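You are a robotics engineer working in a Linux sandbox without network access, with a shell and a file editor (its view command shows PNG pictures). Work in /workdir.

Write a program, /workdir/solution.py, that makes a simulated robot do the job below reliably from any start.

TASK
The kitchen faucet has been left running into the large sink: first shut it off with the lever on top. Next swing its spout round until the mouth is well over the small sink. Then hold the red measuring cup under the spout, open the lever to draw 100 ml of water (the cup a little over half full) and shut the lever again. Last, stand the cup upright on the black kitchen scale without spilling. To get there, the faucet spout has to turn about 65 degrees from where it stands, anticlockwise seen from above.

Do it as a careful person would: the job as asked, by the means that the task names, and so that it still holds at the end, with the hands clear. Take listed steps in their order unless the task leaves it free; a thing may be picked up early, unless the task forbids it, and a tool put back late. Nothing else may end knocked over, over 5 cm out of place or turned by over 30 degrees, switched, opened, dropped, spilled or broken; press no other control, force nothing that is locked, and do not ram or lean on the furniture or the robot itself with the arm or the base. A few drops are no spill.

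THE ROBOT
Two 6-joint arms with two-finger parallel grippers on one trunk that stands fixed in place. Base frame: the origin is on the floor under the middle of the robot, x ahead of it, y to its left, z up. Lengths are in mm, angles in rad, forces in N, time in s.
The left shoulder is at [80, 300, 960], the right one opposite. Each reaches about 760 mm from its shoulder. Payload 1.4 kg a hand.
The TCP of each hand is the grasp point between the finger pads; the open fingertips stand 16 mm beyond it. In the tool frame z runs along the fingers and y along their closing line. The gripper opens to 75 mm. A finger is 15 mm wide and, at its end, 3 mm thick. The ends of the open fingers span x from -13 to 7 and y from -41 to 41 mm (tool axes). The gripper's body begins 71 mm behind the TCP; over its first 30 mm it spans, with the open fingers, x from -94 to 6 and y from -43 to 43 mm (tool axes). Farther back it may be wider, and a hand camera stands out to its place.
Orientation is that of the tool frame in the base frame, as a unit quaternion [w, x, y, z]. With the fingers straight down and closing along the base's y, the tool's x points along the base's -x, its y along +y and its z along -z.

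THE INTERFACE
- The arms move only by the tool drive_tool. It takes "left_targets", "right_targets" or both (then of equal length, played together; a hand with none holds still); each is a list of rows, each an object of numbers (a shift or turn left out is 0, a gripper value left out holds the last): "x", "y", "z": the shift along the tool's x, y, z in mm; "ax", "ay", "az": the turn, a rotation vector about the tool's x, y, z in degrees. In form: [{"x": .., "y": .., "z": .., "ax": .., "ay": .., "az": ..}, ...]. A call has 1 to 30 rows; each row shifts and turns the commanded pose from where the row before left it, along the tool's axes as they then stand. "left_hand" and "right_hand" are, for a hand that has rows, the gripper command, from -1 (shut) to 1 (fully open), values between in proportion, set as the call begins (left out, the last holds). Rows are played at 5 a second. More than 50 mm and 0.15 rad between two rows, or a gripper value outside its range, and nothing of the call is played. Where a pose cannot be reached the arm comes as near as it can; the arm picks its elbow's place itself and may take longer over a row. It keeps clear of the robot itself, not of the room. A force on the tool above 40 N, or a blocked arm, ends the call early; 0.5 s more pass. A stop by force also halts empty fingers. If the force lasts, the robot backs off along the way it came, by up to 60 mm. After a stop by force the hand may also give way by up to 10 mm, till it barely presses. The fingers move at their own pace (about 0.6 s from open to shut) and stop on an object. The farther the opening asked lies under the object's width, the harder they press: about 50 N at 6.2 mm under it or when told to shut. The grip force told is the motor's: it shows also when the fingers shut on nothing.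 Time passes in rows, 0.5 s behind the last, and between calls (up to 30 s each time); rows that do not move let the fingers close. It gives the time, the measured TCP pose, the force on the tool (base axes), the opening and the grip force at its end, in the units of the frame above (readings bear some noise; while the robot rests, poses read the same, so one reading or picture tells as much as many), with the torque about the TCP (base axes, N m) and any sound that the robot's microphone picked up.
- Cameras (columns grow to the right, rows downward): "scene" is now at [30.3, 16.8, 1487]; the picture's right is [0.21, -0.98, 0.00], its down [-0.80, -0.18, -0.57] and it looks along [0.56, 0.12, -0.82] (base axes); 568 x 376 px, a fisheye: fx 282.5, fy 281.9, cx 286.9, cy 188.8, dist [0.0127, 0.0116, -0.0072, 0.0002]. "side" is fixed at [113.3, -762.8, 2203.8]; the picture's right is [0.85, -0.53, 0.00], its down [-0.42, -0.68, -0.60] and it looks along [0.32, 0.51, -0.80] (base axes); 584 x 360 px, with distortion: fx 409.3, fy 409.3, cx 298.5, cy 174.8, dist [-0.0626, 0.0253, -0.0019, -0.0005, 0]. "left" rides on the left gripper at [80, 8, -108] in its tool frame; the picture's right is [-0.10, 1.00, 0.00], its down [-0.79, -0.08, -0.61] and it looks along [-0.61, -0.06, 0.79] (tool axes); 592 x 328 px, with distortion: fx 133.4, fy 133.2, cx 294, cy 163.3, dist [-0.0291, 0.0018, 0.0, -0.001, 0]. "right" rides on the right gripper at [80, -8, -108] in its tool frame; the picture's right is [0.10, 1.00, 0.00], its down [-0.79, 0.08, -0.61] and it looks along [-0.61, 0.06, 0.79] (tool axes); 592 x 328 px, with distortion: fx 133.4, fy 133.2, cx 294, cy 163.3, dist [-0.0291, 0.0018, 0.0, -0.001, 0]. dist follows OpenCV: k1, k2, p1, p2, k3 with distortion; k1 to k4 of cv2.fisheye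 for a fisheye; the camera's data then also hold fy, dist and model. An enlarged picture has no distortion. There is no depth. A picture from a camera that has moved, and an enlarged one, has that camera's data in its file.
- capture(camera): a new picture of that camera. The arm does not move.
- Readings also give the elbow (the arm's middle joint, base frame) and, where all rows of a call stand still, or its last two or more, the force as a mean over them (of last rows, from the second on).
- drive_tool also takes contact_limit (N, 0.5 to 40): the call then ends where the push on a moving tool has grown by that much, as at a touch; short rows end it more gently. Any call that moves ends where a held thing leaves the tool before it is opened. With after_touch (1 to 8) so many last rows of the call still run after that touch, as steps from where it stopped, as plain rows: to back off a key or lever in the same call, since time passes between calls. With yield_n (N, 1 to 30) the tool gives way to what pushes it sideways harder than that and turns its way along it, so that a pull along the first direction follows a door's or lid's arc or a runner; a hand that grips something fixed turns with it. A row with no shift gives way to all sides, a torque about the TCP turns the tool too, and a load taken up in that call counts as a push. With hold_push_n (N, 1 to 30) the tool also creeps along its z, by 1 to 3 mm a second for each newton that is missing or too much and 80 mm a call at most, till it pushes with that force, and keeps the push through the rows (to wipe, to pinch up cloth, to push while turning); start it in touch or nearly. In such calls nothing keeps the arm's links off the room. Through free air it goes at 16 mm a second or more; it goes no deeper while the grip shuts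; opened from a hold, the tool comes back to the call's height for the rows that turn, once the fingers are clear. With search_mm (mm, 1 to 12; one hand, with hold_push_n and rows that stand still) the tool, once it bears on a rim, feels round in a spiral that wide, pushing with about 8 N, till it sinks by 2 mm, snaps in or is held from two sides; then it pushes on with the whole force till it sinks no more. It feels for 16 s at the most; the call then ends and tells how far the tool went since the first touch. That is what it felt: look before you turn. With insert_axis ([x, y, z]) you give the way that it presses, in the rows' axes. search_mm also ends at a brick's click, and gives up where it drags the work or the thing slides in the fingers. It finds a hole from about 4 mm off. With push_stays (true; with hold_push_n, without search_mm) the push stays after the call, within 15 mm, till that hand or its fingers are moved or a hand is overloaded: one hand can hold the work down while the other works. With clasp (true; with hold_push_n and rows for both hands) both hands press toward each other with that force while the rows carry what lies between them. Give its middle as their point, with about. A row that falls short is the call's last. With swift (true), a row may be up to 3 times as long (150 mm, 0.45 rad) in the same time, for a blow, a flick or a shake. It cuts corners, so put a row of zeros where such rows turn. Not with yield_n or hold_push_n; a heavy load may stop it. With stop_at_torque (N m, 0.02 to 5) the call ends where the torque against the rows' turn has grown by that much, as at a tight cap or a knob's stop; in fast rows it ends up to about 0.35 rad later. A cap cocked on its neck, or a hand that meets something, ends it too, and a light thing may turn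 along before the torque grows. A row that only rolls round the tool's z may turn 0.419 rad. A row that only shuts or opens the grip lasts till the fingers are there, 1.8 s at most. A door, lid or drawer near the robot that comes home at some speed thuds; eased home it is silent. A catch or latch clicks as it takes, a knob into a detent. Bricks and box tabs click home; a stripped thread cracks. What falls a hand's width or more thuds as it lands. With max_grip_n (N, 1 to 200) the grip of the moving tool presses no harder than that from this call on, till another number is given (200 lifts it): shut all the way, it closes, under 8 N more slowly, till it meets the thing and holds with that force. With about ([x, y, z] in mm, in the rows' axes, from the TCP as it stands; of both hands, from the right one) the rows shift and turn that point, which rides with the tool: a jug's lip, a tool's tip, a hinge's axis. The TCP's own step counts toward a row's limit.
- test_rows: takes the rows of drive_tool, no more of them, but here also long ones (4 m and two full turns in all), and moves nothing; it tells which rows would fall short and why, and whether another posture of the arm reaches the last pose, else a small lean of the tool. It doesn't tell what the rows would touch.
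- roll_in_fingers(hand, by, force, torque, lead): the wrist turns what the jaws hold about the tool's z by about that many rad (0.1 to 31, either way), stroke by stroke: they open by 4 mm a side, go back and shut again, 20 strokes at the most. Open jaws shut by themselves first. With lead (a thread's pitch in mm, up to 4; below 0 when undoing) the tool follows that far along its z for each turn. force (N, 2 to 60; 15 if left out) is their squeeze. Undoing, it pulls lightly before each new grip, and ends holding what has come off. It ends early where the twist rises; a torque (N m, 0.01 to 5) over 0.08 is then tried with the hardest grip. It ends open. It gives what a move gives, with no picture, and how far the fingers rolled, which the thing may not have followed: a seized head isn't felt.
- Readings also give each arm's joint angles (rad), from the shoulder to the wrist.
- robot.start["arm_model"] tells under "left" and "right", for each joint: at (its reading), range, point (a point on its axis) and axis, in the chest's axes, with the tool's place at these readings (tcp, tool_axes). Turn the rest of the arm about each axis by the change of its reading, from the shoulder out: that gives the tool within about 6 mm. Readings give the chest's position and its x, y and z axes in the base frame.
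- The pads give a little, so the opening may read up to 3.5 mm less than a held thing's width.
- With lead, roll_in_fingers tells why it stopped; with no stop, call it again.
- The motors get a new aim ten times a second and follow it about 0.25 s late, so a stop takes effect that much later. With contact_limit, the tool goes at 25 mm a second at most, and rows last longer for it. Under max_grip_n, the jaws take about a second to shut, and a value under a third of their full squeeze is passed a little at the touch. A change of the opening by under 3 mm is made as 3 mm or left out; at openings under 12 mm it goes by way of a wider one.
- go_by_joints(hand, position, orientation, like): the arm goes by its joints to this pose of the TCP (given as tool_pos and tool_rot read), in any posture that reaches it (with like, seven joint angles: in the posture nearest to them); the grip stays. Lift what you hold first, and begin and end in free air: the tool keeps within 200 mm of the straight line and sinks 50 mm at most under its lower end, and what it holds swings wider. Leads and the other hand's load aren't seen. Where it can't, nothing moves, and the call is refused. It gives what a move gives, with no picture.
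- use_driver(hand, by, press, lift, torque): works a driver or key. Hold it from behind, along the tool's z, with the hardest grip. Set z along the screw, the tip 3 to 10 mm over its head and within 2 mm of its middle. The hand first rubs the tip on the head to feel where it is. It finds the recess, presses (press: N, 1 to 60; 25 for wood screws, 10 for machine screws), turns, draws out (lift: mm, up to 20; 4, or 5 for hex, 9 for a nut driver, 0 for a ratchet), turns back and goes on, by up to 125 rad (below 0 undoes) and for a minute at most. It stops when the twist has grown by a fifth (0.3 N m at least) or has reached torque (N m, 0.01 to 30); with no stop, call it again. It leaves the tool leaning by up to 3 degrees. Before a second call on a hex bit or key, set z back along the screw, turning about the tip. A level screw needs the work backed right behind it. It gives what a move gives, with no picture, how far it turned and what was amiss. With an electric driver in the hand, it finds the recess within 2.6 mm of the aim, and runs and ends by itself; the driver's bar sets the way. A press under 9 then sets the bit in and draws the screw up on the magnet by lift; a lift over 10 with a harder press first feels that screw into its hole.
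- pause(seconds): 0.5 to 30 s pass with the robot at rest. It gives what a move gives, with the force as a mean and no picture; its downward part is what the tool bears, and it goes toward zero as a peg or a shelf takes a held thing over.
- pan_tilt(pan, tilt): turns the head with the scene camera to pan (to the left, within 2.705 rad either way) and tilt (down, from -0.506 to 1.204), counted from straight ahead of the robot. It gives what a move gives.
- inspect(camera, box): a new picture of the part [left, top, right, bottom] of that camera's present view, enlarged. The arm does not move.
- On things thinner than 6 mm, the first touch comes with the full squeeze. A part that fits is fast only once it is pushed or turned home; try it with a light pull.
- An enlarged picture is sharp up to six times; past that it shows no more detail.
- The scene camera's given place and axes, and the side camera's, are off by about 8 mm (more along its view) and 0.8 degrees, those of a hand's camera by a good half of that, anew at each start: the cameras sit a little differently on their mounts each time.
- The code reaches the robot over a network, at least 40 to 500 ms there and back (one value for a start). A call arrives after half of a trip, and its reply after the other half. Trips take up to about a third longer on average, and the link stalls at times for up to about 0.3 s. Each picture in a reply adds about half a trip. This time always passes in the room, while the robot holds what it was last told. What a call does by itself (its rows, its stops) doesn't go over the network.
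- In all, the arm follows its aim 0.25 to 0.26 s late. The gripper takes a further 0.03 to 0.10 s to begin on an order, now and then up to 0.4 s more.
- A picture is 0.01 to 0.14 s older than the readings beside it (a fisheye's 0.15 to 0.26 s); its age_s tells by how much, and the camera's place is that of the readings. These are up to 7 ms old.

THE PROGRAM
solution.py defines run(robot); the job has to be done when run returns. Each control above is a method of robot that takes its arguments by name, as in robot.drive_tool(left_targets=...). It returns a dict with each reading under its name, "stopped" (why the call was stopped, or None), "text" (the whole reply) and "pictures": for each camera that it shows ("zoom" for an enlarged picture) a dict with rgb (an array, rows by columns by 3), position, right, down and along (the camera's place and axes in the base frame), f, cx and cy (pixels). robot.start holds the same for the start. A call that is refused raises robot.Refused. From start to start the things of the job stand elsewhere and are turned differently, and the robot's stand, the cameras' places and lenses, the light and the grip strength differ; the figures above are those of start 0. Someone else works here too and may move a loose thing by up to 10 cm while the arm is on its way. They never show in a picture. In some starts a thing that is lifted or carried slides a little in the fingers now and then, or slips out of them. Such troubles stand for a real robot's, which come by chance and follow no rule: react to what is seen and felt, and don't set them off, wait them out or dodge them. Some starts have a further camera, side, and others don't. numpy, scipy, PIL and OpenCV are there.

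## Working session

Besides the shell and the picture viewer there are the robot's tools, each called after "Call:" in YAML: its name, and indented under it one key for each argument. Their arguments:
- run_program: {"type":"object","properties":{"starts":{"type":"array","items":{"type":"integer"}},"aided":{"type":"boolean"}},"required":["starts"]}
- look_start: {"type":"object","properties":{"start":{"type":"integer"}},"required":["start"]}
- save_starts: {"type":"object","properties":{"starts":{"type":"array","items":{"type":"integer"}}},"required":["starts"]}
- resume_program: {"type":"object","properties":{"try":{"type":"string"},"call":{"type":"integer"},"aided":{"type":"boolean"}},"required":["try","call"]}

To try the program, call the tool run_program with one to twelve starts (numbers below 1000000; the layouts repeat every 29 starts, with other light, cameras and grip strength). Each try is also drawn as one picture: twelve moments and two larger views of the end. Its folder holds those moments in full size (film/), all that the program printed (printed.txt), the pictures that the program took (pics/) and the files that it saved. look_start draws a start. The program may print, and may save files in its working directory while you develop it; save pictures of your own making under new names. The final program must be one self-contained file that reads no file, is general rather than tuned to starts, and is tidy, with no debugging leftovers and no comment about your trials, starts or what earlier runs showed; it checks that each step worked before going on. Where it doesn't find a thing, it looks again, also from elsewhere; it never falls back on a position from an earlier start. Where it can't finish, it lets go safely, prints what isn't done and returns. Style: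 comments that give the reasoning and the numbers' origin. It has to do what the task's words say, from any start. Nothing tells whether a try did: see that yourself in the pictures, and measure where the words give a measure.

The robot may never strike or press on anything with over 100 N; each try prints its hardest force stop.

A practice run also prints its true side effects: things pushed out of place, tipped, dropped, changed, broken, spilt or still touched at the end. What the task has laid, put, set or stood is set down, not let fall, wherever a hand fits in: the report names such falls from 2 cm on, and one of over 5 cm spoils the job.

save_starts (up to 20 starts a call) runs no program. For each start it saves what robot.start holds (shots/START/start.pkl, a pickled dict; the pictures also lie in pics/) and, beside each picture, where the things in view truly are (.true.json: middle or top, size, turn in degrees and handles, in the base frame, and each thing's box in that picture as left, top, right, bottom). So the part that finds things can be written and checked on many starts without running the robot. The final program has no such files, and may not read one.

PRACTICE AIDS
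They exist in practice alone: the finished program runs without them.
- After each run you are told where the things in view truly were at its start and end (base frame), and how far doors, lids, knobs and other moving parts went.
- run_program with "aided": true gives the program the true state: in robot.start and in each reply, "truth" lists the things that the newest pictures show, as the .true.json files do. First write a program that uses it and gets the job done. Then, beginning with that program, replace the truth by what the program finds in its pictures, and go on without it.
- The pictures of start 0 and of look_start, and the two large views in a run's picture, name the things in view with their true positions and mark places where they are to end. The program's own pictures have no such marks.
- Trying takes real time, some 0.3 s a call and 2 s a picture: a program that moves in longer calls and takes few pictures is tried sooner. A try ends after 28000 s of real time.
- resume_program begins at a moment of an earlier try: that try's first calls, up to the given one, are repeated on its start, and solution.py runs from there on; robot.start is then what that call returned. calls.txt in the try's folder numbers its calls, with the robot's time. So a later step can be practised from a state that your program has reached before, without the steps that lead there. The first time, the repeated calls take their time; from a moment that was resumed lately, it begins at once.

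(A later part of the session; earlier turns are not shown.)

View /workdir/v/a.png

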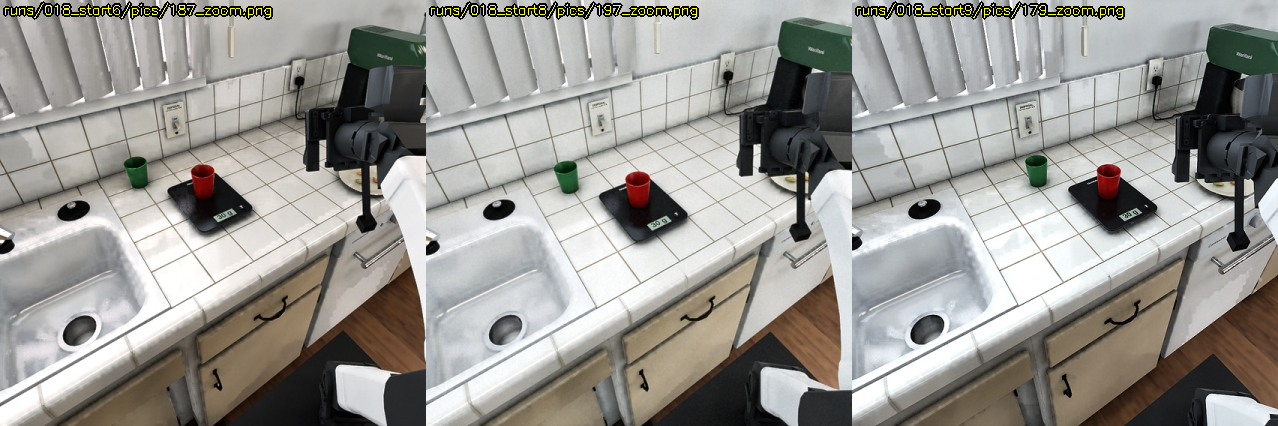

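```bash
cd /workdir && ls && wc -l src/*.py && cat build.sh && cat devwrap.py
```

```text
build.sh
cal.pkl
dev.py
devwrap.py
disp.py
e1.py
e2.py
e3.py
e4.py
e5.py
e6.py
e7.py
e8.py
ed.py
lg.sh
lib0.py
lib1.py
lv.sh
mk.sh
mont.py
off.py
pics
pr.sh
runs
shots
solution.py
src
start0
summ.py
t1.py
t2.py
t3.py
t4.py
t5.py
t6.py
t7.py
t8.py
t9.py
tiles.py
v
x1.py
  147 src/p1_geometry.py
  143 src/p2_tiles.py
  233 src/p3_finders.py
  267 src/p4_arms.py
  453 src/p5_job.py
 1243 total
#!/bin/bash
# ./build.sh            -> plain solution.py ;  ./build.sh VERB AIDS [extra.py] -> with dev logging
cd /workdir; cat src/p*.py > solution.py
if [ -n "$1" ]; then cat devwrap.py >> solution.py; echo "VERB=$1; AIDS=${2:-0}" >> solution.py; [ -n "$3" ] && cat $3 >> solution.py; fi
python3 -c "import solution"


# ======================= development logging (not part of the final program) =======================
np.set_printoptions(precision=1,suppress=True,linewidth=220)
import pickle as _pk
_T={}; _L=[None]; _N=[0]; _SAVE=[]
import builtins as _b
_LOG=[]
def print(*a,**k):
    _LOG.append(' '.join(str(x) for x in a)); open('log.txt','w').write('\n'.join(_LOG)+'\n')
def _t(): return '%5.1f'%_L[0].state['clock']
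def _ypr(R):
    y,p,r=Rotation.from_matrix(R@LEVEL.T).as_euler('ZYX',degrees=True); return np.array([y,p,r])
def _wrap(cls,name,after):
    f=getattr(cls,name) if cls else globals()[name]
    def g(*a,**k):
        r=f(*a,**k); x=after(r,*a,**k); return r if x is None else x
    if cls: setattr(cls,name,g)
    else: globals()[name]=g; g.__dict__=f.__dict__
def _note(r,link,control=None,**k):
    _L[0]=link; _N[0]+=1
    for t in r.get('truth',[]) or []:
        if not(t['name']=='measuring cup' and t.get('yaw')==0): _T[t['name']]=t
    if r.get('stopped') or any('out of reach' in x for x in r): print(_t(),'!!',r.get('stopped'),[x for x in r if 'out of' in x])
    if 'sound' in r: print(_t(),'sound',r['sound'])
_wrap(Link,'call',_note)
def _P(): return np.array(_T['faucet spout']['pivot']) if 'faucet spout' in _T else np.zeros(3)
def _tr(n,k='now'): return _T[n].get(k) if n in _T else None
def _cupt(): return (np.array(_T['measuring cup']['centre'])-_P(),_T['measuring cup'].get('tilt')) if 'measuring cup' in _T else None
def _sight(r,arm,*a):
    p=arm.pose()
    if VERB>2 or arm.blind or locate.last[1]<.82 or locate.last[0]<90: print(_t(),' sight',arm.side,p.p,_ypr(p.R),'shift',arm.shift,'hits %d %.2f'%locate.last[:2],'F',arm.link.state[arm.side+'_force'])
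_wrap(Arm,'sight',_sight)
def _mv(r,arm,*g,**k):
    if VERB>2: print(_t(),' move',arm.side,g[-1].p,'err',arm.pose().p-g[-1].p,'lag',np.round(arm.joints(arm.command)-arm.joints(arm.reading()),2).tolist(),'room %.0f'%arm.room(g[-1]),arm.link.state[arm.side+'_force'])
_wrap(Arm,'move',_mv)
_wrap(Arm,'settle',lambda r,arm,g,*a:print(_t(),' settle',arm.side,g.p,'err',arm.pose().p-g.p) if VERB>2 else None)
_wrap(Arm,'calibrate',lambda r,arm:print(_t(),'calib',arm.side,r,getattr(arm,'calib',None)))
_wrap(Arm,'grip',lambda r,arm,v,**k:print(_t(),' grip',arm.side,v,arm.opening()) if VERB else None)
def _keep(tag,view,*extra): _SAVE.append((tag,view.rgb,view.pose.p,view.pose.R,view.f,view.centre,view.model,view.dist,extra)); _pk.dump(_SAVE,open('views.pkl','wb'))
def _lever(r,view):
    print(_t(),'lever seen',r,'true',_tr('faucet lever')); _keep('lever',view,_tr('faucet lever'))
    if r is None and AIDS: return _tr('faucet lever')
_wrap(None,'find_lever',_lever)
def _level(r,view,cup):
    print(_t(),'level',r,'%.2f'%find_level.last[1].max(),'cup',cup.p,'axis',cup.R[:,2]*57.3,'true',_cupt()); _keep('level',view,cup.p,cup.R)
_wrap(None,'find_level',_level)
_wrap(None,'find_spout',lambda r,v:print(_t(),'spout seen',r,'true',_tr('faucet spout'),'%.2f'%find_spout.last[0]))
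_wrap(None,'find_cup',lambda r,v,z=0:None if z and not r else print(_t(),'cup seen',r and r.p,'%.2f'%getattr(find_cup,'last',-1),'true',_cupt()) if VERB else None)
_wrap(None,'track_cup',lambda r,v,e,d,**k:print(_t(),'cup tracked',r and r.p,'%.2f'%track_cup.last,'true',_cupt()) if VERB and d is UPRIGHT else None)
def _sc(r,v,last=None):
    if VERB: print(_t(),'scale seen',r and (r.p,round(bearing(r.R[:,0]))),'%.2f'%find_scale.last,'true',_tr('kitchen scale','centre') and _tr('kitchen scale','centre')-_P())
_wrap(None,'find_scale',_sc)
def _chk(r,job):
    c=job.arm.pose()@job.held; n=hand([0,0,0],0,26).R
    if VERB: print(_t(),' held foot',n@job.held.p,'axis',(n@job.held.R[:,2]*57.3)[:2],'w',job.arm.opening(),'fit %.2f'%track_cup.last,'centre',c(39*Z),'true',_cupt())
_wrap(Cup,'check',_chk)
_wrap(Cup,'choose_yaw',lambda r,c,foot:print(_t(),'yaw %.0f'%r,'straight %.0f'%bearing(c.arm.link.kitchen(foot)-c.arm.base),'clutter',len(c.clutter),c.clutter.mean(0) if len(c.clutter) else '') if VERB else None)
_wrap(Cup,'set_down',lambda r,c,*a:print(_t(),'set down gap',c.gap))
_ang=Faucet.angle
#_wrap(Faucet,'angle',lambda r,tap:print(_t(),' LH %.1f'%r) if VERB>1 else None)
_wrap(Faucet,'drive',lambda r,tap,*a:print(_t(),' drive to %.1f'%tap.aim,'true',_tr('faucet lever'),'F',tap.arm.force()[0],'LH %.1f'%_ang(tap),'bend %.0f'%tap.arm.joints(tap.arm.reading())[2]) if VERB>1 else None)
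#_wrap(Faucet,'let_go',lambda r,tap:print(_t(),'leads %.1f %.1f'%(tap.lead[1],tap.lead[-1])) if tap.lead[-1] else None)
_run=run
def run(robot):
    try: _run(robot)
    except Exception:
        import traceback; print(traceback.format_exc()); _b.print(traceback.format_exc()[-200:])
    print('calls',_N[0],_t())
    _b.print('; '.join(x for x in _LOG if not x[:5].strip().replace('.','').isdigit() and 'Traceback' not in x)[-400:])
```

```bash
cd /workdir && cat src/p1_geometry.py src/p2_tiles.py
```

```text
"""Shut the faucet off, swing its spout over the small sink, draw 100 ml into the red cup and
stand the cup on the scale.

The left hand works the lever and the spout, the right hand carries the cup. The arms' readings
are up to 15 mm and 6 degrees off, so every camera is located against the joints of the tiles and
all work is done in a kitchen frame: its origin lies on the counter under the spout's pivot, x
points to the wall, y to the left and z up. Lengths are in mm and angles in degrees.
"""
import cv2
import numpy as np
from scipy.optimize import least_squares
from scipy.spatial.transform import Rotation


class Trouble(Exception):
    """A step has failed and cannot be put right."""


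# ---------------------------------------------------------------------------------- geometry

X, Y, Z = np.eye(3)


def turn(vector):
    """The rotation matrix of a rotation vector in degrees."""
    return Rotation.from_rotvec(vector, degrees=True).as_matrix()


def turn_of(matrix):
    """The rotation vector, in degrees, of a rotation matrix."""
    return Rotation.from_matrix(matrix).as_rotvec(degrees=True)


def heading(yaw):
    """The level unit vector(s) at this angle from x."""
    a = np.radians(yaw)
    return np.stack([np.cos(a), np.sin(a), 0 * a], -1)


def bearing(vector):
    return np.degrees(np.arctan2(vector[1], vector[0]))


def capped(values, limit):
    """The values, all scaled down alike so that none passes the limit."""
    return values * limit / max(limit, np.abs(values).max())


def grid(*axes):
    """All combinations of the given values, one in each row."""
    return np.stack(np.meshgrid(*axes, indexing="ij"), -1).reshape(-1, len(axes)).astype(float)


class Pose:
    """A place p and an orientation R. Called with points, it maps them out of its own axes."""

    def __init__(self, p=(0, 0, 0), R=np.eye(3)):
        self.p, self.R = np.array(p, float), R

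    def __call__(self, points):
        return np.asarray(points, float) @ self.R.T + self.p

    def __matmul__(self, other):
        return Pose(self(other.p), self.R @ other.R)

    def inverse(self):
        return Pose(-self.R.T @ self.p, self.R.T)

    def moved(self, shift, rotation=(0, 0, 0)):
        """Shifted, and turned about its own origin, both in the outer frame's axes."""
        return Pose(self.p + shift, turn(rotation) @ self.R)

    def towards(self, other, share):
        return self.moved(share * (other.p - self.p), share * turn_of(other.R @ self.R.T))

    def distance(self, other):
        """How far away the other pose is, in mm and in degrees."""
        return np.linalg.norm(other.p - self.p), np.linalg.norm(turn_of(self.R.T @ other.R))


# ----------------------------------------------------------------------------------- pictures

def camera_pose(picture):
    """Where the robot takes a picture's camera to be, in the base frame."""
    axes = np.stack([picture[k] for k in ("right", "down", "along")], 1)
    return Pose(picture["position"], Rotation.from_matrix(axes).as_matrix())


class View:
    """A picture with its lens and with the camera's pose."""

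    def __init__(self, picture, pose):
        self.rgb, self.pose = np.asarray(picture["rgb"]), pose
        self.size = np.array(self.rgb.shape[1::-1])
        self.f = np.array([picture["f"], picture.get("fy", picture["f"])])
        self.centre = np.array([picture["cx"], picture["cy"]])
        self.model, self.dist = picture.get("model"), picture.get("dist")
        self.grey = cv2.cvtColor(self.rgb, cv2.COLOR_RGB2GRAY).astype(np.float32)
        # Differences of the logarithm are contrasts, whatever the light; the 12 damps dark grain.
        self.log = np.log(self.grey + 12)

    def project(self, points, pose=None):
        local = (pose or self.pose).inverse()(points)
        xy, depth = local[..., :2], local[..., 2:]
        if self.model == "fisheye":
            r = np.linalg.norm(xy, axis=-1, keepdims=True) + 1e-9
            angle = np.arctan2(r, depth)
            xy = xy / r * angle * np.polyval([*self.dist[::-1], 1], angle ** 2)
        else:
            xy = xy / np.maximum(depth, 1e-3)
            if self.model:
                k1, k2, p1, p2, k3 = self.dist
                r2 = (xy ** 2).sum(-1, keepdims=True)
                skew = np.array([p2, p1])
                xy = xy * (np.polyval([k3, k2, k1, 1], r2) + 2 * (xy @ skew)[..., None]) + r2 * skew
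        return self.centre + self.f * xy

    def sees(self, points, margin=4):
        """Which points lie in the picture and within 70 degrees of its axis, where the lens
        models hold."""
        local, pixels = self.pose.inverse()(points), self.project(points)
        ahead = local[..., 2] > 0.35 * np.linalg.norm(local, axis=-1)
        return ahead & ((pixels > margin) & (pixels < self.size - 1 - margin)).all(-1)

    def scale(self, points):
        """Pixels per mm at these points."""
        return self.f[0] / np.linalg.norm(points - self.pose.p, axis=-1)

    def values(self, image, points):
        """What an image of this view's size holds where the points show; 0 for unseen ones."""
        return sample(image, self.project(points)) * self.sees(points, 0)


def sample(image, pixels):
    """The image's values at pixel positions of any array shape, interpolated."""
    size = np.array(image.shape[::-1])
    flat = np.clip(pixels, 0, size - 1).reshape(-1, 2)
    # cv2.remap takes maps under 32767 on a side, so the list is folded into lines of 1024.
    folded = np.resize(flat, (len(flat) // 1024 + 1, 1024, 2)).astype(np.float32)
    values = cv2.remap(image.astype(np.float32), folded, None, cv2.INTER_LINEAR)
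    return values.ravel()[:len(flat)].reshape(pixels.shape[:-1])


def disc(radius):
    return cv2.getStructuringElement(cv2.MORPH_ELLIPSE, (2 * int(radius) + 1,) * 2)


# ------------------------------------------------------------------- locating on the tiles

# The built-in kitchen, surveyed from pictures of it, in the kitchen frame.
COUNTER_HEIGHT = 910
TILE = 107.85
WALL_X = 124
SINK_Y = (-400, 520)       # the sink's span; the counter is tiled to both sides of it
SMALL_BASIN = np.array([-228, -202, 0])
DRAIN = np.array([-225, -195, -175])
FAUCET_AXIS = grid([0], [0], np.r_[20:160:10])


def tile_joints():
    """Points on the joints between the tiles, and the joints' directions there."""
    wall_y, counter_y = 27 + TILE * np.arange(-10, 6), -501 + TILE * np.arange(-4, 7)
    parts = [(grid([WALL_X], wall_y, np.r_[20:100:12, 125:205:12]), Z),
             (grid([WALL_X], np.add.outer(wall_y, np.r_[18:91:18]).ravel(), [108.5]), Y),
             (grid(np.r_[-390:115:18], counter_y[counter_y < -450], [0]), X),
             (grid([85, 100, 112], counter_y[counter_y > -450], [0]), X),
             (grid(22 - TILE * np.arange(4), np.r_[-900:SINK_Y[0]:18], [0]), Y)]
    return (np.concatenate([points for points, _ in parts]),
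            np.concatenate([np.tile(way, (len(points), 1)) for points, way in parts]))


JOINTS, JOINT_WAYS = tile_joints()


class Crossings:
    """Short cuts through a view across the places where it should show the joints."""

    def __init__(self, view, reach):
        # Seen at under 8 degrees, the counter's joints crowd too closely to be told apart.
        steep = view.pose.p[2] > 0.14 * np.linalg.norm(JOINTS - view.pose.p, axis=1)
        seen = view.sees(JOINTS) & (steep | (JOINTS[:, 2] > 0))
        self.view, self.points = view, JOINTS[seen]
        self.pixels = view.project(self.points)
        along = view.project(self.points + JOINT_WAYS[seen]) - self.pixels
        along /= np.linalg.norm(along, axis=1, keepdims=True)
        self.across = along[:, ::-1] * [1, -1]
        self.reach = max(3, int(np.radians(reach) * view.f[0]))
        self.steps = np.arange(-self.reach, self.reach + 0.1, 0.5)
        # A joint is a line about 3 mm wide that is darker than the tiles on both its sides.
        width = np.maximum(1.6, 3 * view.f[0] / view.pose.inverse()(self.points)[:, 2])[:, None]

        def cut(offset):
            line = self.pixels[:, None] + (self.steps + offset)[..., None] * self.across[:, None]
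            return np.mean([sample(view.log, line + k * along[:, None]) for k in range(-2, 3)], 0)

        middle = (cut(-0.3 * width) + 2 * cut(0 * width) + cut(0.3 * width)) / 4
        sides = np.array([cut(-width), cut(width)])
        self.line, self.valley = sides.min(0) - middle, sides.mean(0) - middle

    def misses(self, pose):
        """How far across each joint it would show from the pixels, were the camera at pose."""
        return ((self.view.project(self.points, pose) - self.pixels) * self.across).sum(1)

    def best_turn(self, limit):
        """The turn of the camera, up to limit about each axis, that puts most joints on lines."""
        step = limit / 10
        slopes = np.stack([self.misses(self.view.pose.moved(0, step * axis)) for axis in (X, Y, Z)])
        blur = 2 * int(1.2 * np.radians(step) * self.view.f[0]) + 1
        # The cap keeps a few strong edges from outvoting the many faint joints.
        lines = cv2.dilate(np.clip(self.line, 0, 0.12), np.ones((1, blur), np.uint8))
        turns = grid(*[np.r_[-10:11]] * 3)
        places = np.rint(2 * (turns @ slopes + self.reach)).astype(int).clip(0, len(self.steps) - 1)
        return step * turns[lines[np.arange(len(lines)), places].sum(1).argmax()]

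    def snap(self):
        """Keep the cuts that cross a line, and move their pixels onto it."""
        rows, at = np.arange(len(self.line)), self.line.argmax(1).clip(2, len(self.steps) - 3)
        at += np.argmax([self.valley[rows, at + k] for k in (-1, 0, 1)], 0) - 1
        a, b, c = (self.valley[rows, at + k] for k in (-1, 0, 1))
        offset = self.steps[at] + 0.5 * np.clip((a - c) / (2 * (a - 2 * b + c) - 1e-9), -1, 1)
        keep = (self.line.max(1) > 0.035) & (np.abs(offset) < self.reach - 1)
        self.pixels = (self.pixels + offset[:, None] * self.across)[keep]
        self.points, self.across = self.points[keep], self.across[keep]
        return self


def fit_joints(views, start, rotation):
    """From a pose and a first turn of it, the pose that fits the joints in these views, and which
    of the lines that were found it hits."""
    change = np.r_[0, 0, 0, rotation]
    usual = np.array([12, 12, 12, 3.5, 3.5, 3.5])    # a weak pull to the pose as it was thought
    for reach in (2.6, 1.7, 0.9, 0.6):
        for view in views:
            view.pose = start.moved(change[:3], change[3:])
        cuts = [Crossings(view, reach).snap() for view in views]

        def misses(c):
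            pose = start.moved(c[:3], c[3:])
            return np.concatenate([cut.misses(pose) for cut in cuts] + [c / usual])

        fit = least_squares(misses, change, loss="cauchy", f_scale=max(0.5, cuts[0].reach / 5),
                            x_scale=usual)
        change = fit.x
    return start.moved(change[:3], change[3:]), np.abs(fit.fun[:-6]) < 0.7


def locate(views, doubt):
    """Correct the pose of views taken from one place, whose direction is in doubt by so many
    degrees, so that the joints fit. Tells whether they do; if not, the pose is left as it was."""
    start = views[0].pose
    if views[0].sees(JOINTS).sum() < 60:
        return False
    # At a grazing angle the joints crowd and can mislead the search, so no turn is tried too.
    turns = Crossings(views[0], 1.6 * doubt).best_turn(doubt), np.zeros(3)
    pose, hits = max((fit_joints(views, start, t) for t in turns), key=lambda fit: fit[1].sum())
    found = hits.sum() >= 60 and hits.mean() > 0.75    # right fits hit 85 to 98 in 100
    for view in views:
        view.pose = pose if found else start
    locate.last = (hits.sum(), hits.mean(), pose.p - start.p)
    return found


def find_kitchen(picture):
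    """The kitchen frame's pose in the base frame, from a scene picture, or None."""
    camera = camera_pose(picture)
    view = View(picture, camera)

    def spots(image, fine, coarse):
        return cv2.GaussianBlur(image, (0, 0), fine) - cv2.GaussianBlur(image, (0, 0), coarse)

    lines = spots(np.clip(cv2.morphologyEx(view.log, cv2.MORPH_BLACKHAT, disc(2)), 0, 0.12), 1.5, 5)
    # The tiles repeat; the glinting faucet and the dark drain tell one from the next.
    glints = cv2.morphologyEx(view.log, cv2.MORPH_GRADIENT, disc(3))
    pits = -spots(view.log, 5, 14)
    places = grid(np.r_[600:1001:10], np.r_[-300:601:10], [COUNTER_HEIGHT])
    for yaw in (0, -4, 4, -8, 8, -12, 12):
        facing = Pose(R=turn(yaw * Z))
        scores = view.values(lines, facing(JOINTS) + places[:, None]).mean(1)
        for _ in range(12):
            guess = facing.moved(places[scores.argmax()])
            scores[np.linalg.norm(places - guess.p, axis=1) < 50] = -1
            fit = View(picture, guess.inverse() @ camera)
            # Rightly placed, these contrasts are 0.6 and 0.45 or more; a tile off, one is near 0.
            if (locate([fit], 2.5) and np.percentile(fit.values(glints, FAUCET_AXIS), 30) > 0.35
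                    and fit.values(pits, DRAIN) > 0.25):
                found = camera @ fit.pose.inverse()
                return Pose([*found.p[:2], COUNTER_HEIGHT], turn(bearing(found.R[:, 0]) * Z))
    return None
```

```bash
cd /workdir && cat src/p3_finders.py
```

```text
# ------------------------------------------------------------------------- finding things

RING = heading(np.r_[0:360:10])
COUNTER = np.r_[-455:WALL_X:4], np.r_[-1150:100:4]    # x and y of a plan of the counter

# The cup is a cone's stump (outline measured in pictures); its own frame starts at its foot.
CUP_HEIGHT, CUP_FOOT, CUP_RIM = 78.5, 25, 32.5
CUP = np.concatenate([RING * CUP_FOOT, RING * CUP_RIM + CUP_HEIGHT * Z])
# How far the cup may be off a guess, in mm along and in degrees about x, y and z:
STANDING, UPRIGHT = (200, 200, 0, 0, 0, 0), (50, 50, 2, 0, 0, 0)
PINCHED = (15, 15, 15, 0, 15, 0)    # in tool axes: between the pads it can only turn about y


def red_blobs(view, dim=0.36):
    """The pixels of each patch of the cup's red, the reddest first. Parts under a share dim of its
    brightness are left out: its mirror image in the scale has up to 0.3."""
    r, g, b = np.moveaxis(view.rgb.astype(np.float32), -1, 0)
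    # The floor's wood is reddish too, but has much more green than blue.
    red = (r > 1.7 * np.maximum(g, b) + 8) & (g - b < 0.17 * (r - b))
    if red.any():
        red &= r > dim * np.percentile(r[red], 90)
    count, labels = cv2.connectedComponents(
        cv2.morphologyEx(red.astype(np.uint8), cv2.MORPH_OPEN, disc(1)))
    order = 1 + np.argsort(-np.bincount(labels.ravel(), r.ravel() ** 2, count)[1:])[:6]
    return [blob for k in order if len(blob := np.argwhere(labels == k)[:, ::-1]) > 30]


def fit_cup(view, pixels, guess, doubt):
    """The cup's pose whose outline fits the pixels, and the usual misfit in mm. Outlines are
    compared by how far they reach in each direction."""
    ways = heading(np.r_[0:360:5])[:, :2].T
    extent = (cv2.convexHull(pixels.astype(np.int32))[:, 0] @ ways).max(0) + 0.5

    def posed(c):
        c = c * doubt
        return guess.moved(c[:3], c[3:])

    def misses(c):
        cup = posed(c)
        over = ((view.project(cup(CUP)) @ ways).max(0) - extent) / view.scale(cup.p)
        # Where less is seen than expected, a finger may be in the way: that counts little.
        return np.r_[np.where(over > 0, np.sqrt(np.log1p(over ** 2)), over), c]

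    fit = least_squares(misses, np.zeros(6), loss="soft_l1")
    return posed(fit.x), np.mean(np.abs(fit.fun[:-6]))


def find_cup(view, floor=0):
    """The pose of the cup if it shows standing at this height, else None."""
    places = grid(COUNTER[0][::3], COUNTER[1][::3], [floor + CUP_HEIGHT / 2])
    places = places[view.sees(places)]
    for pixels in red_blobs(view) if len(places) else []:
        # The first guess is the place that shows nearest to the patch and at about its size.
        radius = np.sqrt(len(pixels) / np.pi)
        off = np.linalg.norm(view.project(places) - pixels.mean(0), axis=1)
        middle = places[np.argmin(off + np.abs(view.scale(places) * 40 - radius))]
        cup, misfit = fit_cup(view, pixels, Pose([*middle[:2], floor]), STANDING)
        find_cup.last = misfit
        if misfit < 1.5 and np.linalg.norm(cup.p[:2] - middle[:2]) < 60:
            return cup
    return None


def track_cup(view, expected, doubt, **options):
    """The cup's pose in a view from close by, where it is the largest red thing, or None."""
    for pixels in red_blobs(view, **options)[:1]:
        cup, misfit = fit_cup(view, pixels, expected, doubt)
        track_cup.last = misfit
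        if misfit < 2.5:
            return cup
    return None


def darkness(view):
    """An image that is 1 on black things and 0 on the white counter, sink and wall."""
    white = np.percentile(view.grey, 80)
    return np.clip((0.62 - view.grey / white) / 0.2, 0, 1)


# The scale is a black slab. In its own frame x runs from the display to the pan's far end.
SCALE_SIZE = np.array([220, 170, 18])
PAN = np.array([18, 0, 18])


def find_scale(view, last=None):
    """The pose of the scale if it shows, else None. Given where it was seen last, it is looked for
    only near there, and its far half is enough."""
    dark = darkness(view) - 0.5
    # A spot lies under the scale if it is dark both at the counter's and at the pan's height.
    spots = grid(*COUNTER, [0])
    plan = np.min([view.values(dark, spots + z * Z) for z in (2, 16)], 0)
    plan = plan.reshape(len(COUNTER[0]), -1).astype(np.float32)
    around = np.r_[-172:173:4]
    best, yaws, allowed = (0.55, None), np.r_[0:360:5], True    # a perfect match scores 1
    if last:
        best, yaws = (0.3, None), bearing(last.R[:, 0]) + np.r_[-30:31:5]
        allowed = np.linalg.norm(spots - last.p, axis=1) < 130
    for yaw in yaws:
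        x, y, _ = (grid(around, around, [0]) @ turn(yaw * Z)).T
        outside = np.maximum(np.abs(x) - SCALE_SIZE[0] / 2, np.abs(y) - SCALE_SIZE[1] / 2)
        inner, outer = (outside > -30) & (outside <= 0), (outside > 0) & (outside < 20)
        display = (np.abs(x + 82) < 12) & (np.abs(y) < 28)
        pattern = inner / inner.sum() - outer / outer.sum() - 0.1 * display / display.sum()
        scores = allowed * cv2.filter2D(plan, -1, pattern.reshape(len(around), -1),
                                        borderType=cv2.BORDER_CONSTANT).ravel()
        if scores.max() > best[0]:
            best = scores.max(), Pose(spots[scores.argmax()], turn(yaw * Z))
    find_scale.last = best[0]
    return best[1]


def find_clutter(view):
    """Points of the counter on which other coloured things stand, such as a green cup."""
    r, g, b = np.moveaxis(view.rgb.astype(np.float32), -1, 0)
    coloured = (np.ptp(view.rgb, axis=-1) > 0.45 * view.rgb.max(-1) + 5) & (r < 1.3 * g)
    coloured = cv2.morphologyEx(coloured.astype(np.uint8), cv2.MORPH_OPEN, disc(3))
    plan = grid(COUNTER[0][::2], COUNTER[1][::2], [0])
    return plan[view.values(coloured, plan + 3 * Z) * view.values(coloured, plan + 25 * Z) > 0.5]


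# The spout's angle is 0 when it points away from the wall and grows towards the small sink.
def spout_point(angle, radius, height):
    return -radius * heading(angle) + height * Z


NOZZLE_RADIUS, NOZZLE_HEIGHT = 230, 108


def find_spout(view):
    """The spout's angle, told by its black nozzle and the black button above it, or None."""
    dark, angles = darkness(view), np.r_[-45:80:0.5]
    nozzle = spout_point(0, NOZZLE_RADIUS, NOZZLE_HEIGHT) + RING * 10
    beside = spout_point(0, NOZZLE_RADIUS, NOZZLE_HEIGHT - 12) + RING[9:28] * 24
    button = grid(np.r_[-220:-189:6], [-4, 0, 4], [171])
    parts = [np.array([view.values(dark, part @ turn(a * Z).T).mean() for a in angles])
             for part in (nozzle, beside, button)]
    scores = parts[0] - parts[1] + 0.5 * parts[2]
    find_spout.last = (scores.max(), [round(float(p[scores.argmax()]),2) for p in parts], scores[np.abs(angles-angles[scores.argmax()])>8].max())
    return angles[scores.argmax()] if scores.max() > 0.6 else None


FINGERTIPS = np.array([[4, -39.25, 16], [4, 39.25, 16]])    # their points, open, in tool axes


def find_fingertips(view):
    """The pixels of the two open fingers' points against a light ground, or None. The view's pose
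    is in tool axes; the fingers enter the picture from below."""
    black = cv2.morphologyEx((darkness(view) > 0.9).astype(np.uint8), cv2.MORPH_OPEN, disc(1))
    labels = cv2.connectedComponents(black)[1]
    tips = []
    for tip in FINGERTIPS:
        pixel, scale = view.project(tip), view.scale(tip)
        blob = np.argwhere(black)[:, ::-1]
        near = blob[np.linalg.norm(blob - pixel - [0, 15 * scale], axis=1) < 15 * scale]
        if len(near) == 0:
            return None
        blob = np.argwhere(labels == np.bincount(labels[near[:, 1], near[:, 0]]).argmax())[:, ::-1]
        blob = blob[np.abs(blob[:, 0] - pixel[0]) < 20 * scale]
        tips.append(blob[blob[:, 1] <= blob[:, 1].min() + 1].mean(0) - [0, 1])
    return np.array(tips)


# The lever is a rod that turns about y; at 0 it is shut. Its tip and its slope when shut:
LEVER_PIVOT, LEVER_TIP, LEVER_SLOPE = np.array([10, 0, 140]), np.array([-94.2, 0, 55.5]), 17.5


def lever_point(angle, from_tip):
    """The point on the rod's axis that lies so far from its tip."""
    return LEVER_PIVOT + turn(angle * Y) @ (LEVER_TIP + from_tip * turn(LEVER_SLOPE * Y) @ X)


def find_lever(view):
    """The lever's angle in a view from the side, or None. Its chrome mirrors the wall, so it is
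    told by the edges and streaks that run along it and by the rim of its end face."""
    smooth = cv2.GaussianBlur(view.log, (0, 0), 1)

    def contrast(points, across):
        step = view.values(smooth, points + 0.7 * across) - view.values(smooth, points - 0.7 * across)
        return np.minimum(np.abs(step), 0.12).mean() / 0.12

    angles, from_tip, scores = np.r_[-6:36:0.25], np.r_[6:56:2.0][:, None], []
    for angle in angles:
        tip, rod = lever_point(angle, 0), turn((angle + LEVER_SLOPE) * Y)
        across = np.cross(rod[:, 0], tip - view.pose.p)
        across /= np.linalg.norm(across)
        axis, radius = tip + from_tip * rod[:, 0], 7 + 0.04 * from_tip
        inside, edges, outside = (
            contrast(axis + np.array(shares)[:, None, None] * radius * across, across)
            for shares in (np.r_[-0.8:0.81:0.1], (-0.95, 0.95), (-1.7, -1.5, -1.3, 1.3, 1.5, 1.7)))
        spokes = RING[:, [2, 0, 1]] @ rod.T
        scores.append(inside + edges - 2 * outside + contrast(tip + 6.8 * spokes, spokes))
    find_lever.last = angles, np.array(scores)
    return angles[np.argmax(scores)] if max(scores) > 1 else None


CUP_WALL, CUP_BOTTOM = 2, 3


def inner_radius(height):
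    return CUP_FOOT - CUP_WALL + (CUP_RIM - CUP_FOOT) * height / CUP_HEIGHT


def find_level(view, cup):
    """The water's height on the cup's axis, 0 if no water shows. The waterline is where the pure
    red of the far inner wall turns grey."""
    r, g, b = np.moveaxis(cv2.GaussianBlur(view.rgb.astype(np.float32), (0, 0), 1), -1, 0)
    greyness = np.minimum((g + b + 4) / (2 * r + 20), 0.6)
    eye = cup.inverse()(view.pose.p)
    spokes = heading(bearing(-eye) + np.r_[-45:46:3])
    up = cup.R[2]    # in the cup's axes
    levels = np.r_[CUP_BOTTOM + 4:CUP_HEIGHT - 5:0.25][:, None]
    heights = levels - inner_radius(levels) * (spokes @ up) / up[2]

    def on_wall(rise):
        return inner_radius(heights + rise)[..., None] * spokes + (heights + rise)[..., None] * Z

    # Only what is seen through the mouth counts; the near wall hides the rest.
    low = on_wall(-4)
    mouth = low + (eye - low) * (CUP_HEIGHT - low[..., 2:]) / (eye[2] - low[..., 2:])
    seen = np.linalg.norm(mouth[..., :2], axis=-1) < inner_radius(CUP_HEIGHT) - 1.5
    steps = np.mean([view.values(greyness, cup(on_wall(-d))) - view.values(greyness, cup(on_wall(d)))
                     for d in (0.7, 1.5, 2.5, 3.5)], 0)
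    scores = [np.median(step[ok]) if ok.sum() > 8 else 0 for step, ok in zip(steps, seen)]
    find_level.last = levels[:, 0], np.array(scores)
    return levels[np.argmax(scores), 0] if max(scores) > 0.1 else 0


def volume(level):
    """The ml in the cup at a level."""
    low, high = inner_radius(CUP_BOTTOM), inner_radius(level)
    return np.pi * max(level - CUP_BOTTOM, 0) * (low ** 2 + low * high + high ** 2) / 3000
```

```bash
cd /workdir && cat src/p4_arms.py
```

```text
# ---------------------------------------------------------------------------- arms and head

LEVEL = np.array([[0, 0, 1.0], [0, 1, 0], [-1, 0, 0]])    # fingers along x, the camera below them


def hand(position, yaw, pitch):
    """A hand pose whose fingers close level and point along yaw, pitch degrees downward."""
    return Pose(position, turn(yaw * Z) @ turn(pitch * Y) @ LEVEL)


# The arm as robot.start["arm_model"] gives it. The six angles used here are the shoulder's swing,
# the upper arm's rise, the elbow's bend from straight, and the wrist's pitch, yaw and roll.
UPPER_ARM, FOREARM, WRIST = 264, 252.2, 73.8
WRIST_TO_TCP = np.array([43.4, 0, 166.6])
LIMITS = np.array([[-120, -26, 6, -72, -86, -115], [120, 175, 159, 100, 86, 115]])
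# Friction holds each joint back by about this much from its command (readings in free moves).
# The figures are kept low, because too much lead makes a joint hunt.
FRICTION = np.array([0.2, 0.42, 0.4, 0.3, 0.15, 0.25])


class Bump(Trouble):
    """A move was stopped by a force."""


class Link:
    """The robot with its newest readings, and the kitchen frame's pose in its base frame."""

    def __init__(self, robot):
        self.robot, self.state, self.kitchen = robot, dict(robot.start), Pose()

    def call(self, control, **arguments):
        reply = getattr(self.robot, control)(**arguments)
        self.state.update(reply)
        return reply

    def capture(self, camera):
        return self.call("capture", camera=camera)["pictures"][camera]

    def enlarge(self, camera, view, pixel, half):
        """A view of the part of the camera's present view round a pixel, kept inside it."""
        half = np.minimum(np.ceil(half), view.size // 2 - 1)
        middle = np.clip(np.rint(pixel), half, view.size - half)
        box = [int(k) for k in (*(middle - half), *(middle + half))]
        picture = self.call("inspect", camera=camera, box=box)["pictures"]["zoom"]
        return View(picture, view.pose)


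class Head:
    def __init__(self, link):
        self.link, self.aim = link, None
        self.error = Pose()    # the camera's true pose in the axes of its reported one

    def face(self, pan, tilt):
        if self.aim is None or np.abs(self.aim - [pan, tilt]).max() > 0.25:
            self.aim = np.array([pan, np.clip(tilt, 0.3, 1.1)])
            self.link.call("pan_tilt", pan=float(self.aim[0]), tilt=float(self.aim[1]))
            self.link.call("pause", seconds=0.5)    # its pictures are up to 0.26 s old

    def look(self, point, radius):
        """A located, enlarged view of what lies within radius of a point."""
        way = self.link.kitchen(point) - [20, 0, 1490]    # from about where the camera sits
        self.face(np.arctan2(way[1], way[0]), np.arctan2(-way[2], np.hypot(*way[:2])))
        picture = self.link.capture("scene")
        reported = self.link.kitchen.inverse() @ camera_pose(picture)
        wide = View(picture, reported @ self.error)
        close = self.link.enlarge("scene", wide, wide.project(point),
                                  np.full(2, radius * wide.scale(point)))
        if locate([wide, close], 2.5):
            self.error = reported.inverse() @ wide.pose
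        return close


class Arm:
    """One arm. Goals are true poses of the hand in the kitchen frame: the arm learns from its
    camera how far its readings are off, and leads each joint by its friction."""

    def __init__(self, link, side):
        self.link, self.side = link, side
        self.base = np.array([60, 300 if side == "left" else -300, 960])
        self.command = self.reading()
        self.mount = self.command.inverse() @ camera_pose(link.state["pictures"][side])
        self.shift, self.twist = np.zeros(3), np.eye(3)    # from the readings to the truth
        self.ways = np.zeros(6)     # which way each joint went last, from -1 to 1
        self.droop = np.zeros(6)    # the further lead that the load has been found to need
        self.blind = 0              # how many looks in a row have found no tiles
        self.tight = False          # whether the hand is close among things

    def reading(self):
        w, x, y, z = self.link.state[self.side + "_tool_rot"]
        return Pose(self.link.state[self.side + "_tool_pos"],
                    Rotation.from_quat([x, y, z, w]).as_matrix())

    def opening(self):
        return self.link.state[self.side + "_grip_width"]

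    def force(self):
        return np.array(self.link.state[self.side + "_force"])

    def pose(self):
        """Where the hand truly is."""
        read = self.reading()
        return self.link.kitchen.inverse() @ Pose(read.p + self.shift, read.R @ self.twist)

    def as_read(self, pose):
        """What the readings say when the hand truly is at this pose."""
        true = self.link.kitchen @ pose
        return Pose(true.p - self.shift, true.R @ self.twist.T)

    def joints(self, pose):
        """The angles for a pose in the base frame; out of reach, the elbow's comes out as 0."""
        wrist = pose(-WRIST_TO_TCP) - self.base
        swing = bearing(wrist)
        pitch, yaw, roll = Rotation.from_matrix(turn(-swing * Z) @ pose.R @ LEVEL.T).as_euler(
            "YZX", degrees=True)
        out, up = [np.hypot(*wrist[:2]) - 20, wrist[2]] - WRIST * heading(-pitch)[:2]
        bend = np.degrees(np.arccos(np.clip(
            (out ** 2 + up ** 2 - UPPER_ARM ** 2 - FOREARM ** 2) / (2 * UPPER_ARM * FOREARM), -1, 1)))
        rise = bearing([out, up]) + bearing(UPPER_ARM * X + FOREARM * heading(bend))
        return np.array([swing, rise, bend, pitch + rise - bend, yaw, roll])

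    def forward(self, angles):
        swing, rise, bend, nod, yaw, roll = angles
        pitch = nod - rise + bend
        out, up, _ = (20 * X + UPPER_ARM * heading(rise) + FOREARM * heading(rise - bend)
                      + WRIST * heading(-pitch))
        R = turn(swing * Z) @ turn(pitch * Y) @ turn(yaw * Z) @ turn(roll * X) @ LEVEL
        return Pose(self.base + out * heading(swing) + up * Z + R @ WRIST_TO_TCP, R)

    def room(self, *poses):
        """How many degrees the tightest joint has to spare at these poses."""
        angles = np.array([self.joints(self.as_read(pose)) for pose in poses])
        return np.minimum(angles - LIMITS[0], LIMITS[1] - angles).min()

    def straight(self, point):
        """The yaw at which the arm points straight at a point, and reaches farthest."""
        return bearing(point - self.link.kitchen.inverse()(self.base))

    def waiting_pose(self, yaw=0, aside=0):
        """High up and to the side, where the arm hides little from the head."""
        side = np.sign(self.base[1])
        return self.link.kitchen.inverse() @ hand([330, side * 470 + aside, 1180], side * 25 + yaw, 25)

    def play(self, commands, grip=None, **options):
        """Send commanded poses in the base frame, five a second."""
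        poses = [self.command]
        for command in commands:
            mm, degrees = poses[-1].distance(command)
            count = int(max(mm / 49, degrees / 8.4)) + 1    # a row's limits: 50 mm, 0.15 rad
            poses += [poses[-1].towards(command, (k + 1) / count) for k in range(count)]
        if grip is not None:
            options[self.side + "_hand"] = grip
        for first in range(0, len(poses) - 1, 30):
            part = poses[first:first + 31]
            steps = [a.inverse() @ b for a, b in zip(part, part[1:])]
            rows = [dict(zip(("x", "y", "z", "ax", "ay", "az"), map(float, (*s.p, *turn_of(s.R)))))
                    for s in steps]
            reply = self.link.call("drive_tool", **{self.side + "_targets": rows}, **options)
            self.command = part[-1]
            if reply["stopped"] or any("out of reach" in key for key in reply):
                self.command = self.reading()
                if reply["stopped"]:
                    raise Bump(f"the {self.side} arm was stopped: {reply['stopped']}")
                return

    def led(self, angles):
        """The command that brings the joints to these angles."""
        return self.forward(np.clip(angles + self.droop + self.ways * FRICTION, *LIMITS))

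    def follow(self, path, grip=None, touching=False):
        """Go along joint angles. Unless the hand touches something, what is missing at the end is
        the soft joints' sag, and is added to later commands."""
        commands, before = [], self.joints(self.reading())
        for angles in path:
            step = angles - before
            self.ways += np.minimum(np.abs(step) / 0.25, 1) * (np.sign(step) - self.ways)
            commands.append(self.led(angles))
            before = angles
        self.play(commands, grip)
        if not touching:
            missing = np.clip(before, *LIMITS) - self.joints(self.reading())
            self.droop = capped(self.droop + 0.7 * capped(missing, 1.5), 4)

    def move(self, *goals, pace=40, by_joints=False, **options):
        """Go through the goals, straight or with by_joints straight in the joint angles, easing in
        and out, at up to pace mm a row. A joint's degree counts 5 mm: near full stretch the elbow
        would otherwise race, and its friction would read as a force on the tool."""
        poses = [self.reading()] + [self.as_read(goal) for goal in goals]
        way = [self.joints(poses[0])]
        for a, b in zip(poses, poses[1:]):
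            way += [(1 - share) * self.joints(a) + share * self.joints(b) if by_joints
                    else self.joints(a.towards(b, share)) for share in np.r_[1:11] / 10]
        steps = np.linalg.norm(np.diff([self.forward(angles).p for angles in way], axis=0), axis=1)
        steps = np.maximum(steps, 5 * np.abs(np.diff(way, axis=0)).max(1)) + 1e-6
        speeds = np.ones(int(steps.sum() / pace) + 2)
        speeds[[0, -1]] = 0.4
        marks, stops = np.r_[0, np.cumsum(steps)], np.cumsum(speeds) / speeds.sum() * steps.sum()
        self.follow(np.transpose([np.interp(stops, marks, joint) for joint in np.transpose(way)]),
                    **options)

    def settle(self, goal, within=1.5):
        """Nudge the hand till its readings put it at the goal."""
        for _ in range(3):
            if self.pose().distance(goal)[0] < within:
                return
            self.follow([self.joints(self.as_read(goal))])

    def retreat(self):
        """Draw the hand back from among things, first along its fingers and then upward."""
        if self.tight:
            now = self.pose()
            back = -heading(bearing(now.R[:, 2]))
            self.move(now.moved(60 * back + 25 * Z), now.moved(110 * back + 120 * Z), pace=25)
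            self.tight = False

    def grip(self, value, **options):
        self.play([self.command] * 4, value, **options)

    def view(self, point, half):
        """The hand camera's view, enlarged round a point; point and pose are in tool axes."""
        wide = View(self.link.capture(self.side), self.mount)
        return self.link.enlarge(self.side, wide, wide.project(point), half)

    def sight(self, point=None, radius=0):
        """Learn where the hand truly is. Gives the whole view and one enlarged, round a point or
        else of the upper middle, where the tiles are."""
        wide = View(self.link.capture(self.side), self.pose() @ self.mount)
        pixel, half = wide.size * [0.5, 0.25], wide.size / 4
        if point is not None:
            pixel, half = wide.project(point), radius * wide.scale(point) * np.array([1.8, 1])
        views = [wide, self.link.enlarge(self.side, wide, pixel, half)]
        self.blind = 0 if locate(views, 7) else self.blind + 1
        if self.blind > 2:    # the readings' error changes slowly, so a look or two can be missed
            raise Trouble(f"the {self.side} camera finds no tiles to tell where the hand is")
        read, true = self.reading(), self.link.kitchen @ wide.pose @ self.mount.inverse()
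        self.shift, self.twist = true.p - read.p, read.R.T @ true.R
        return views

    def place(self, goal, within=2.5, pace=25):
        """Move to a goal and correct by sight till the hand is there. Gives the last views."""
        self.move(goal, pace=pace)
        for _ in range(3):
            self.settle(goal, 0.6 * within)
            views = self.sight()
            if not self.blind and self.pose().distance(goal)[0] < within:
                break
        return views

    def calibrate(self):
        """Correct the camera's place on the hand, which is given some 5 mm off, by where the open
        fingertips show. Tells whether they were found."""
        close = self.view(FINGERTIPS.mean(0), [72, 40])
        tips = find_fingertips(close)
        if tips is None:
            return False

        def misses(shift):
            off = (close.project(FINGERTIPS, self.mount.moved(shift)) - tips).ravel()
            return np.r_[off / close.scale(FINGERTIPS[0]) / 0.3, shift / 4]

        fit = least_squares(misses, np.zeros(3))
        self.calib = fit.x, fit.cost
        if fit.cost > 15:
            return False
        self.mount = self.mount.moved(fit.x)
        return True
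```

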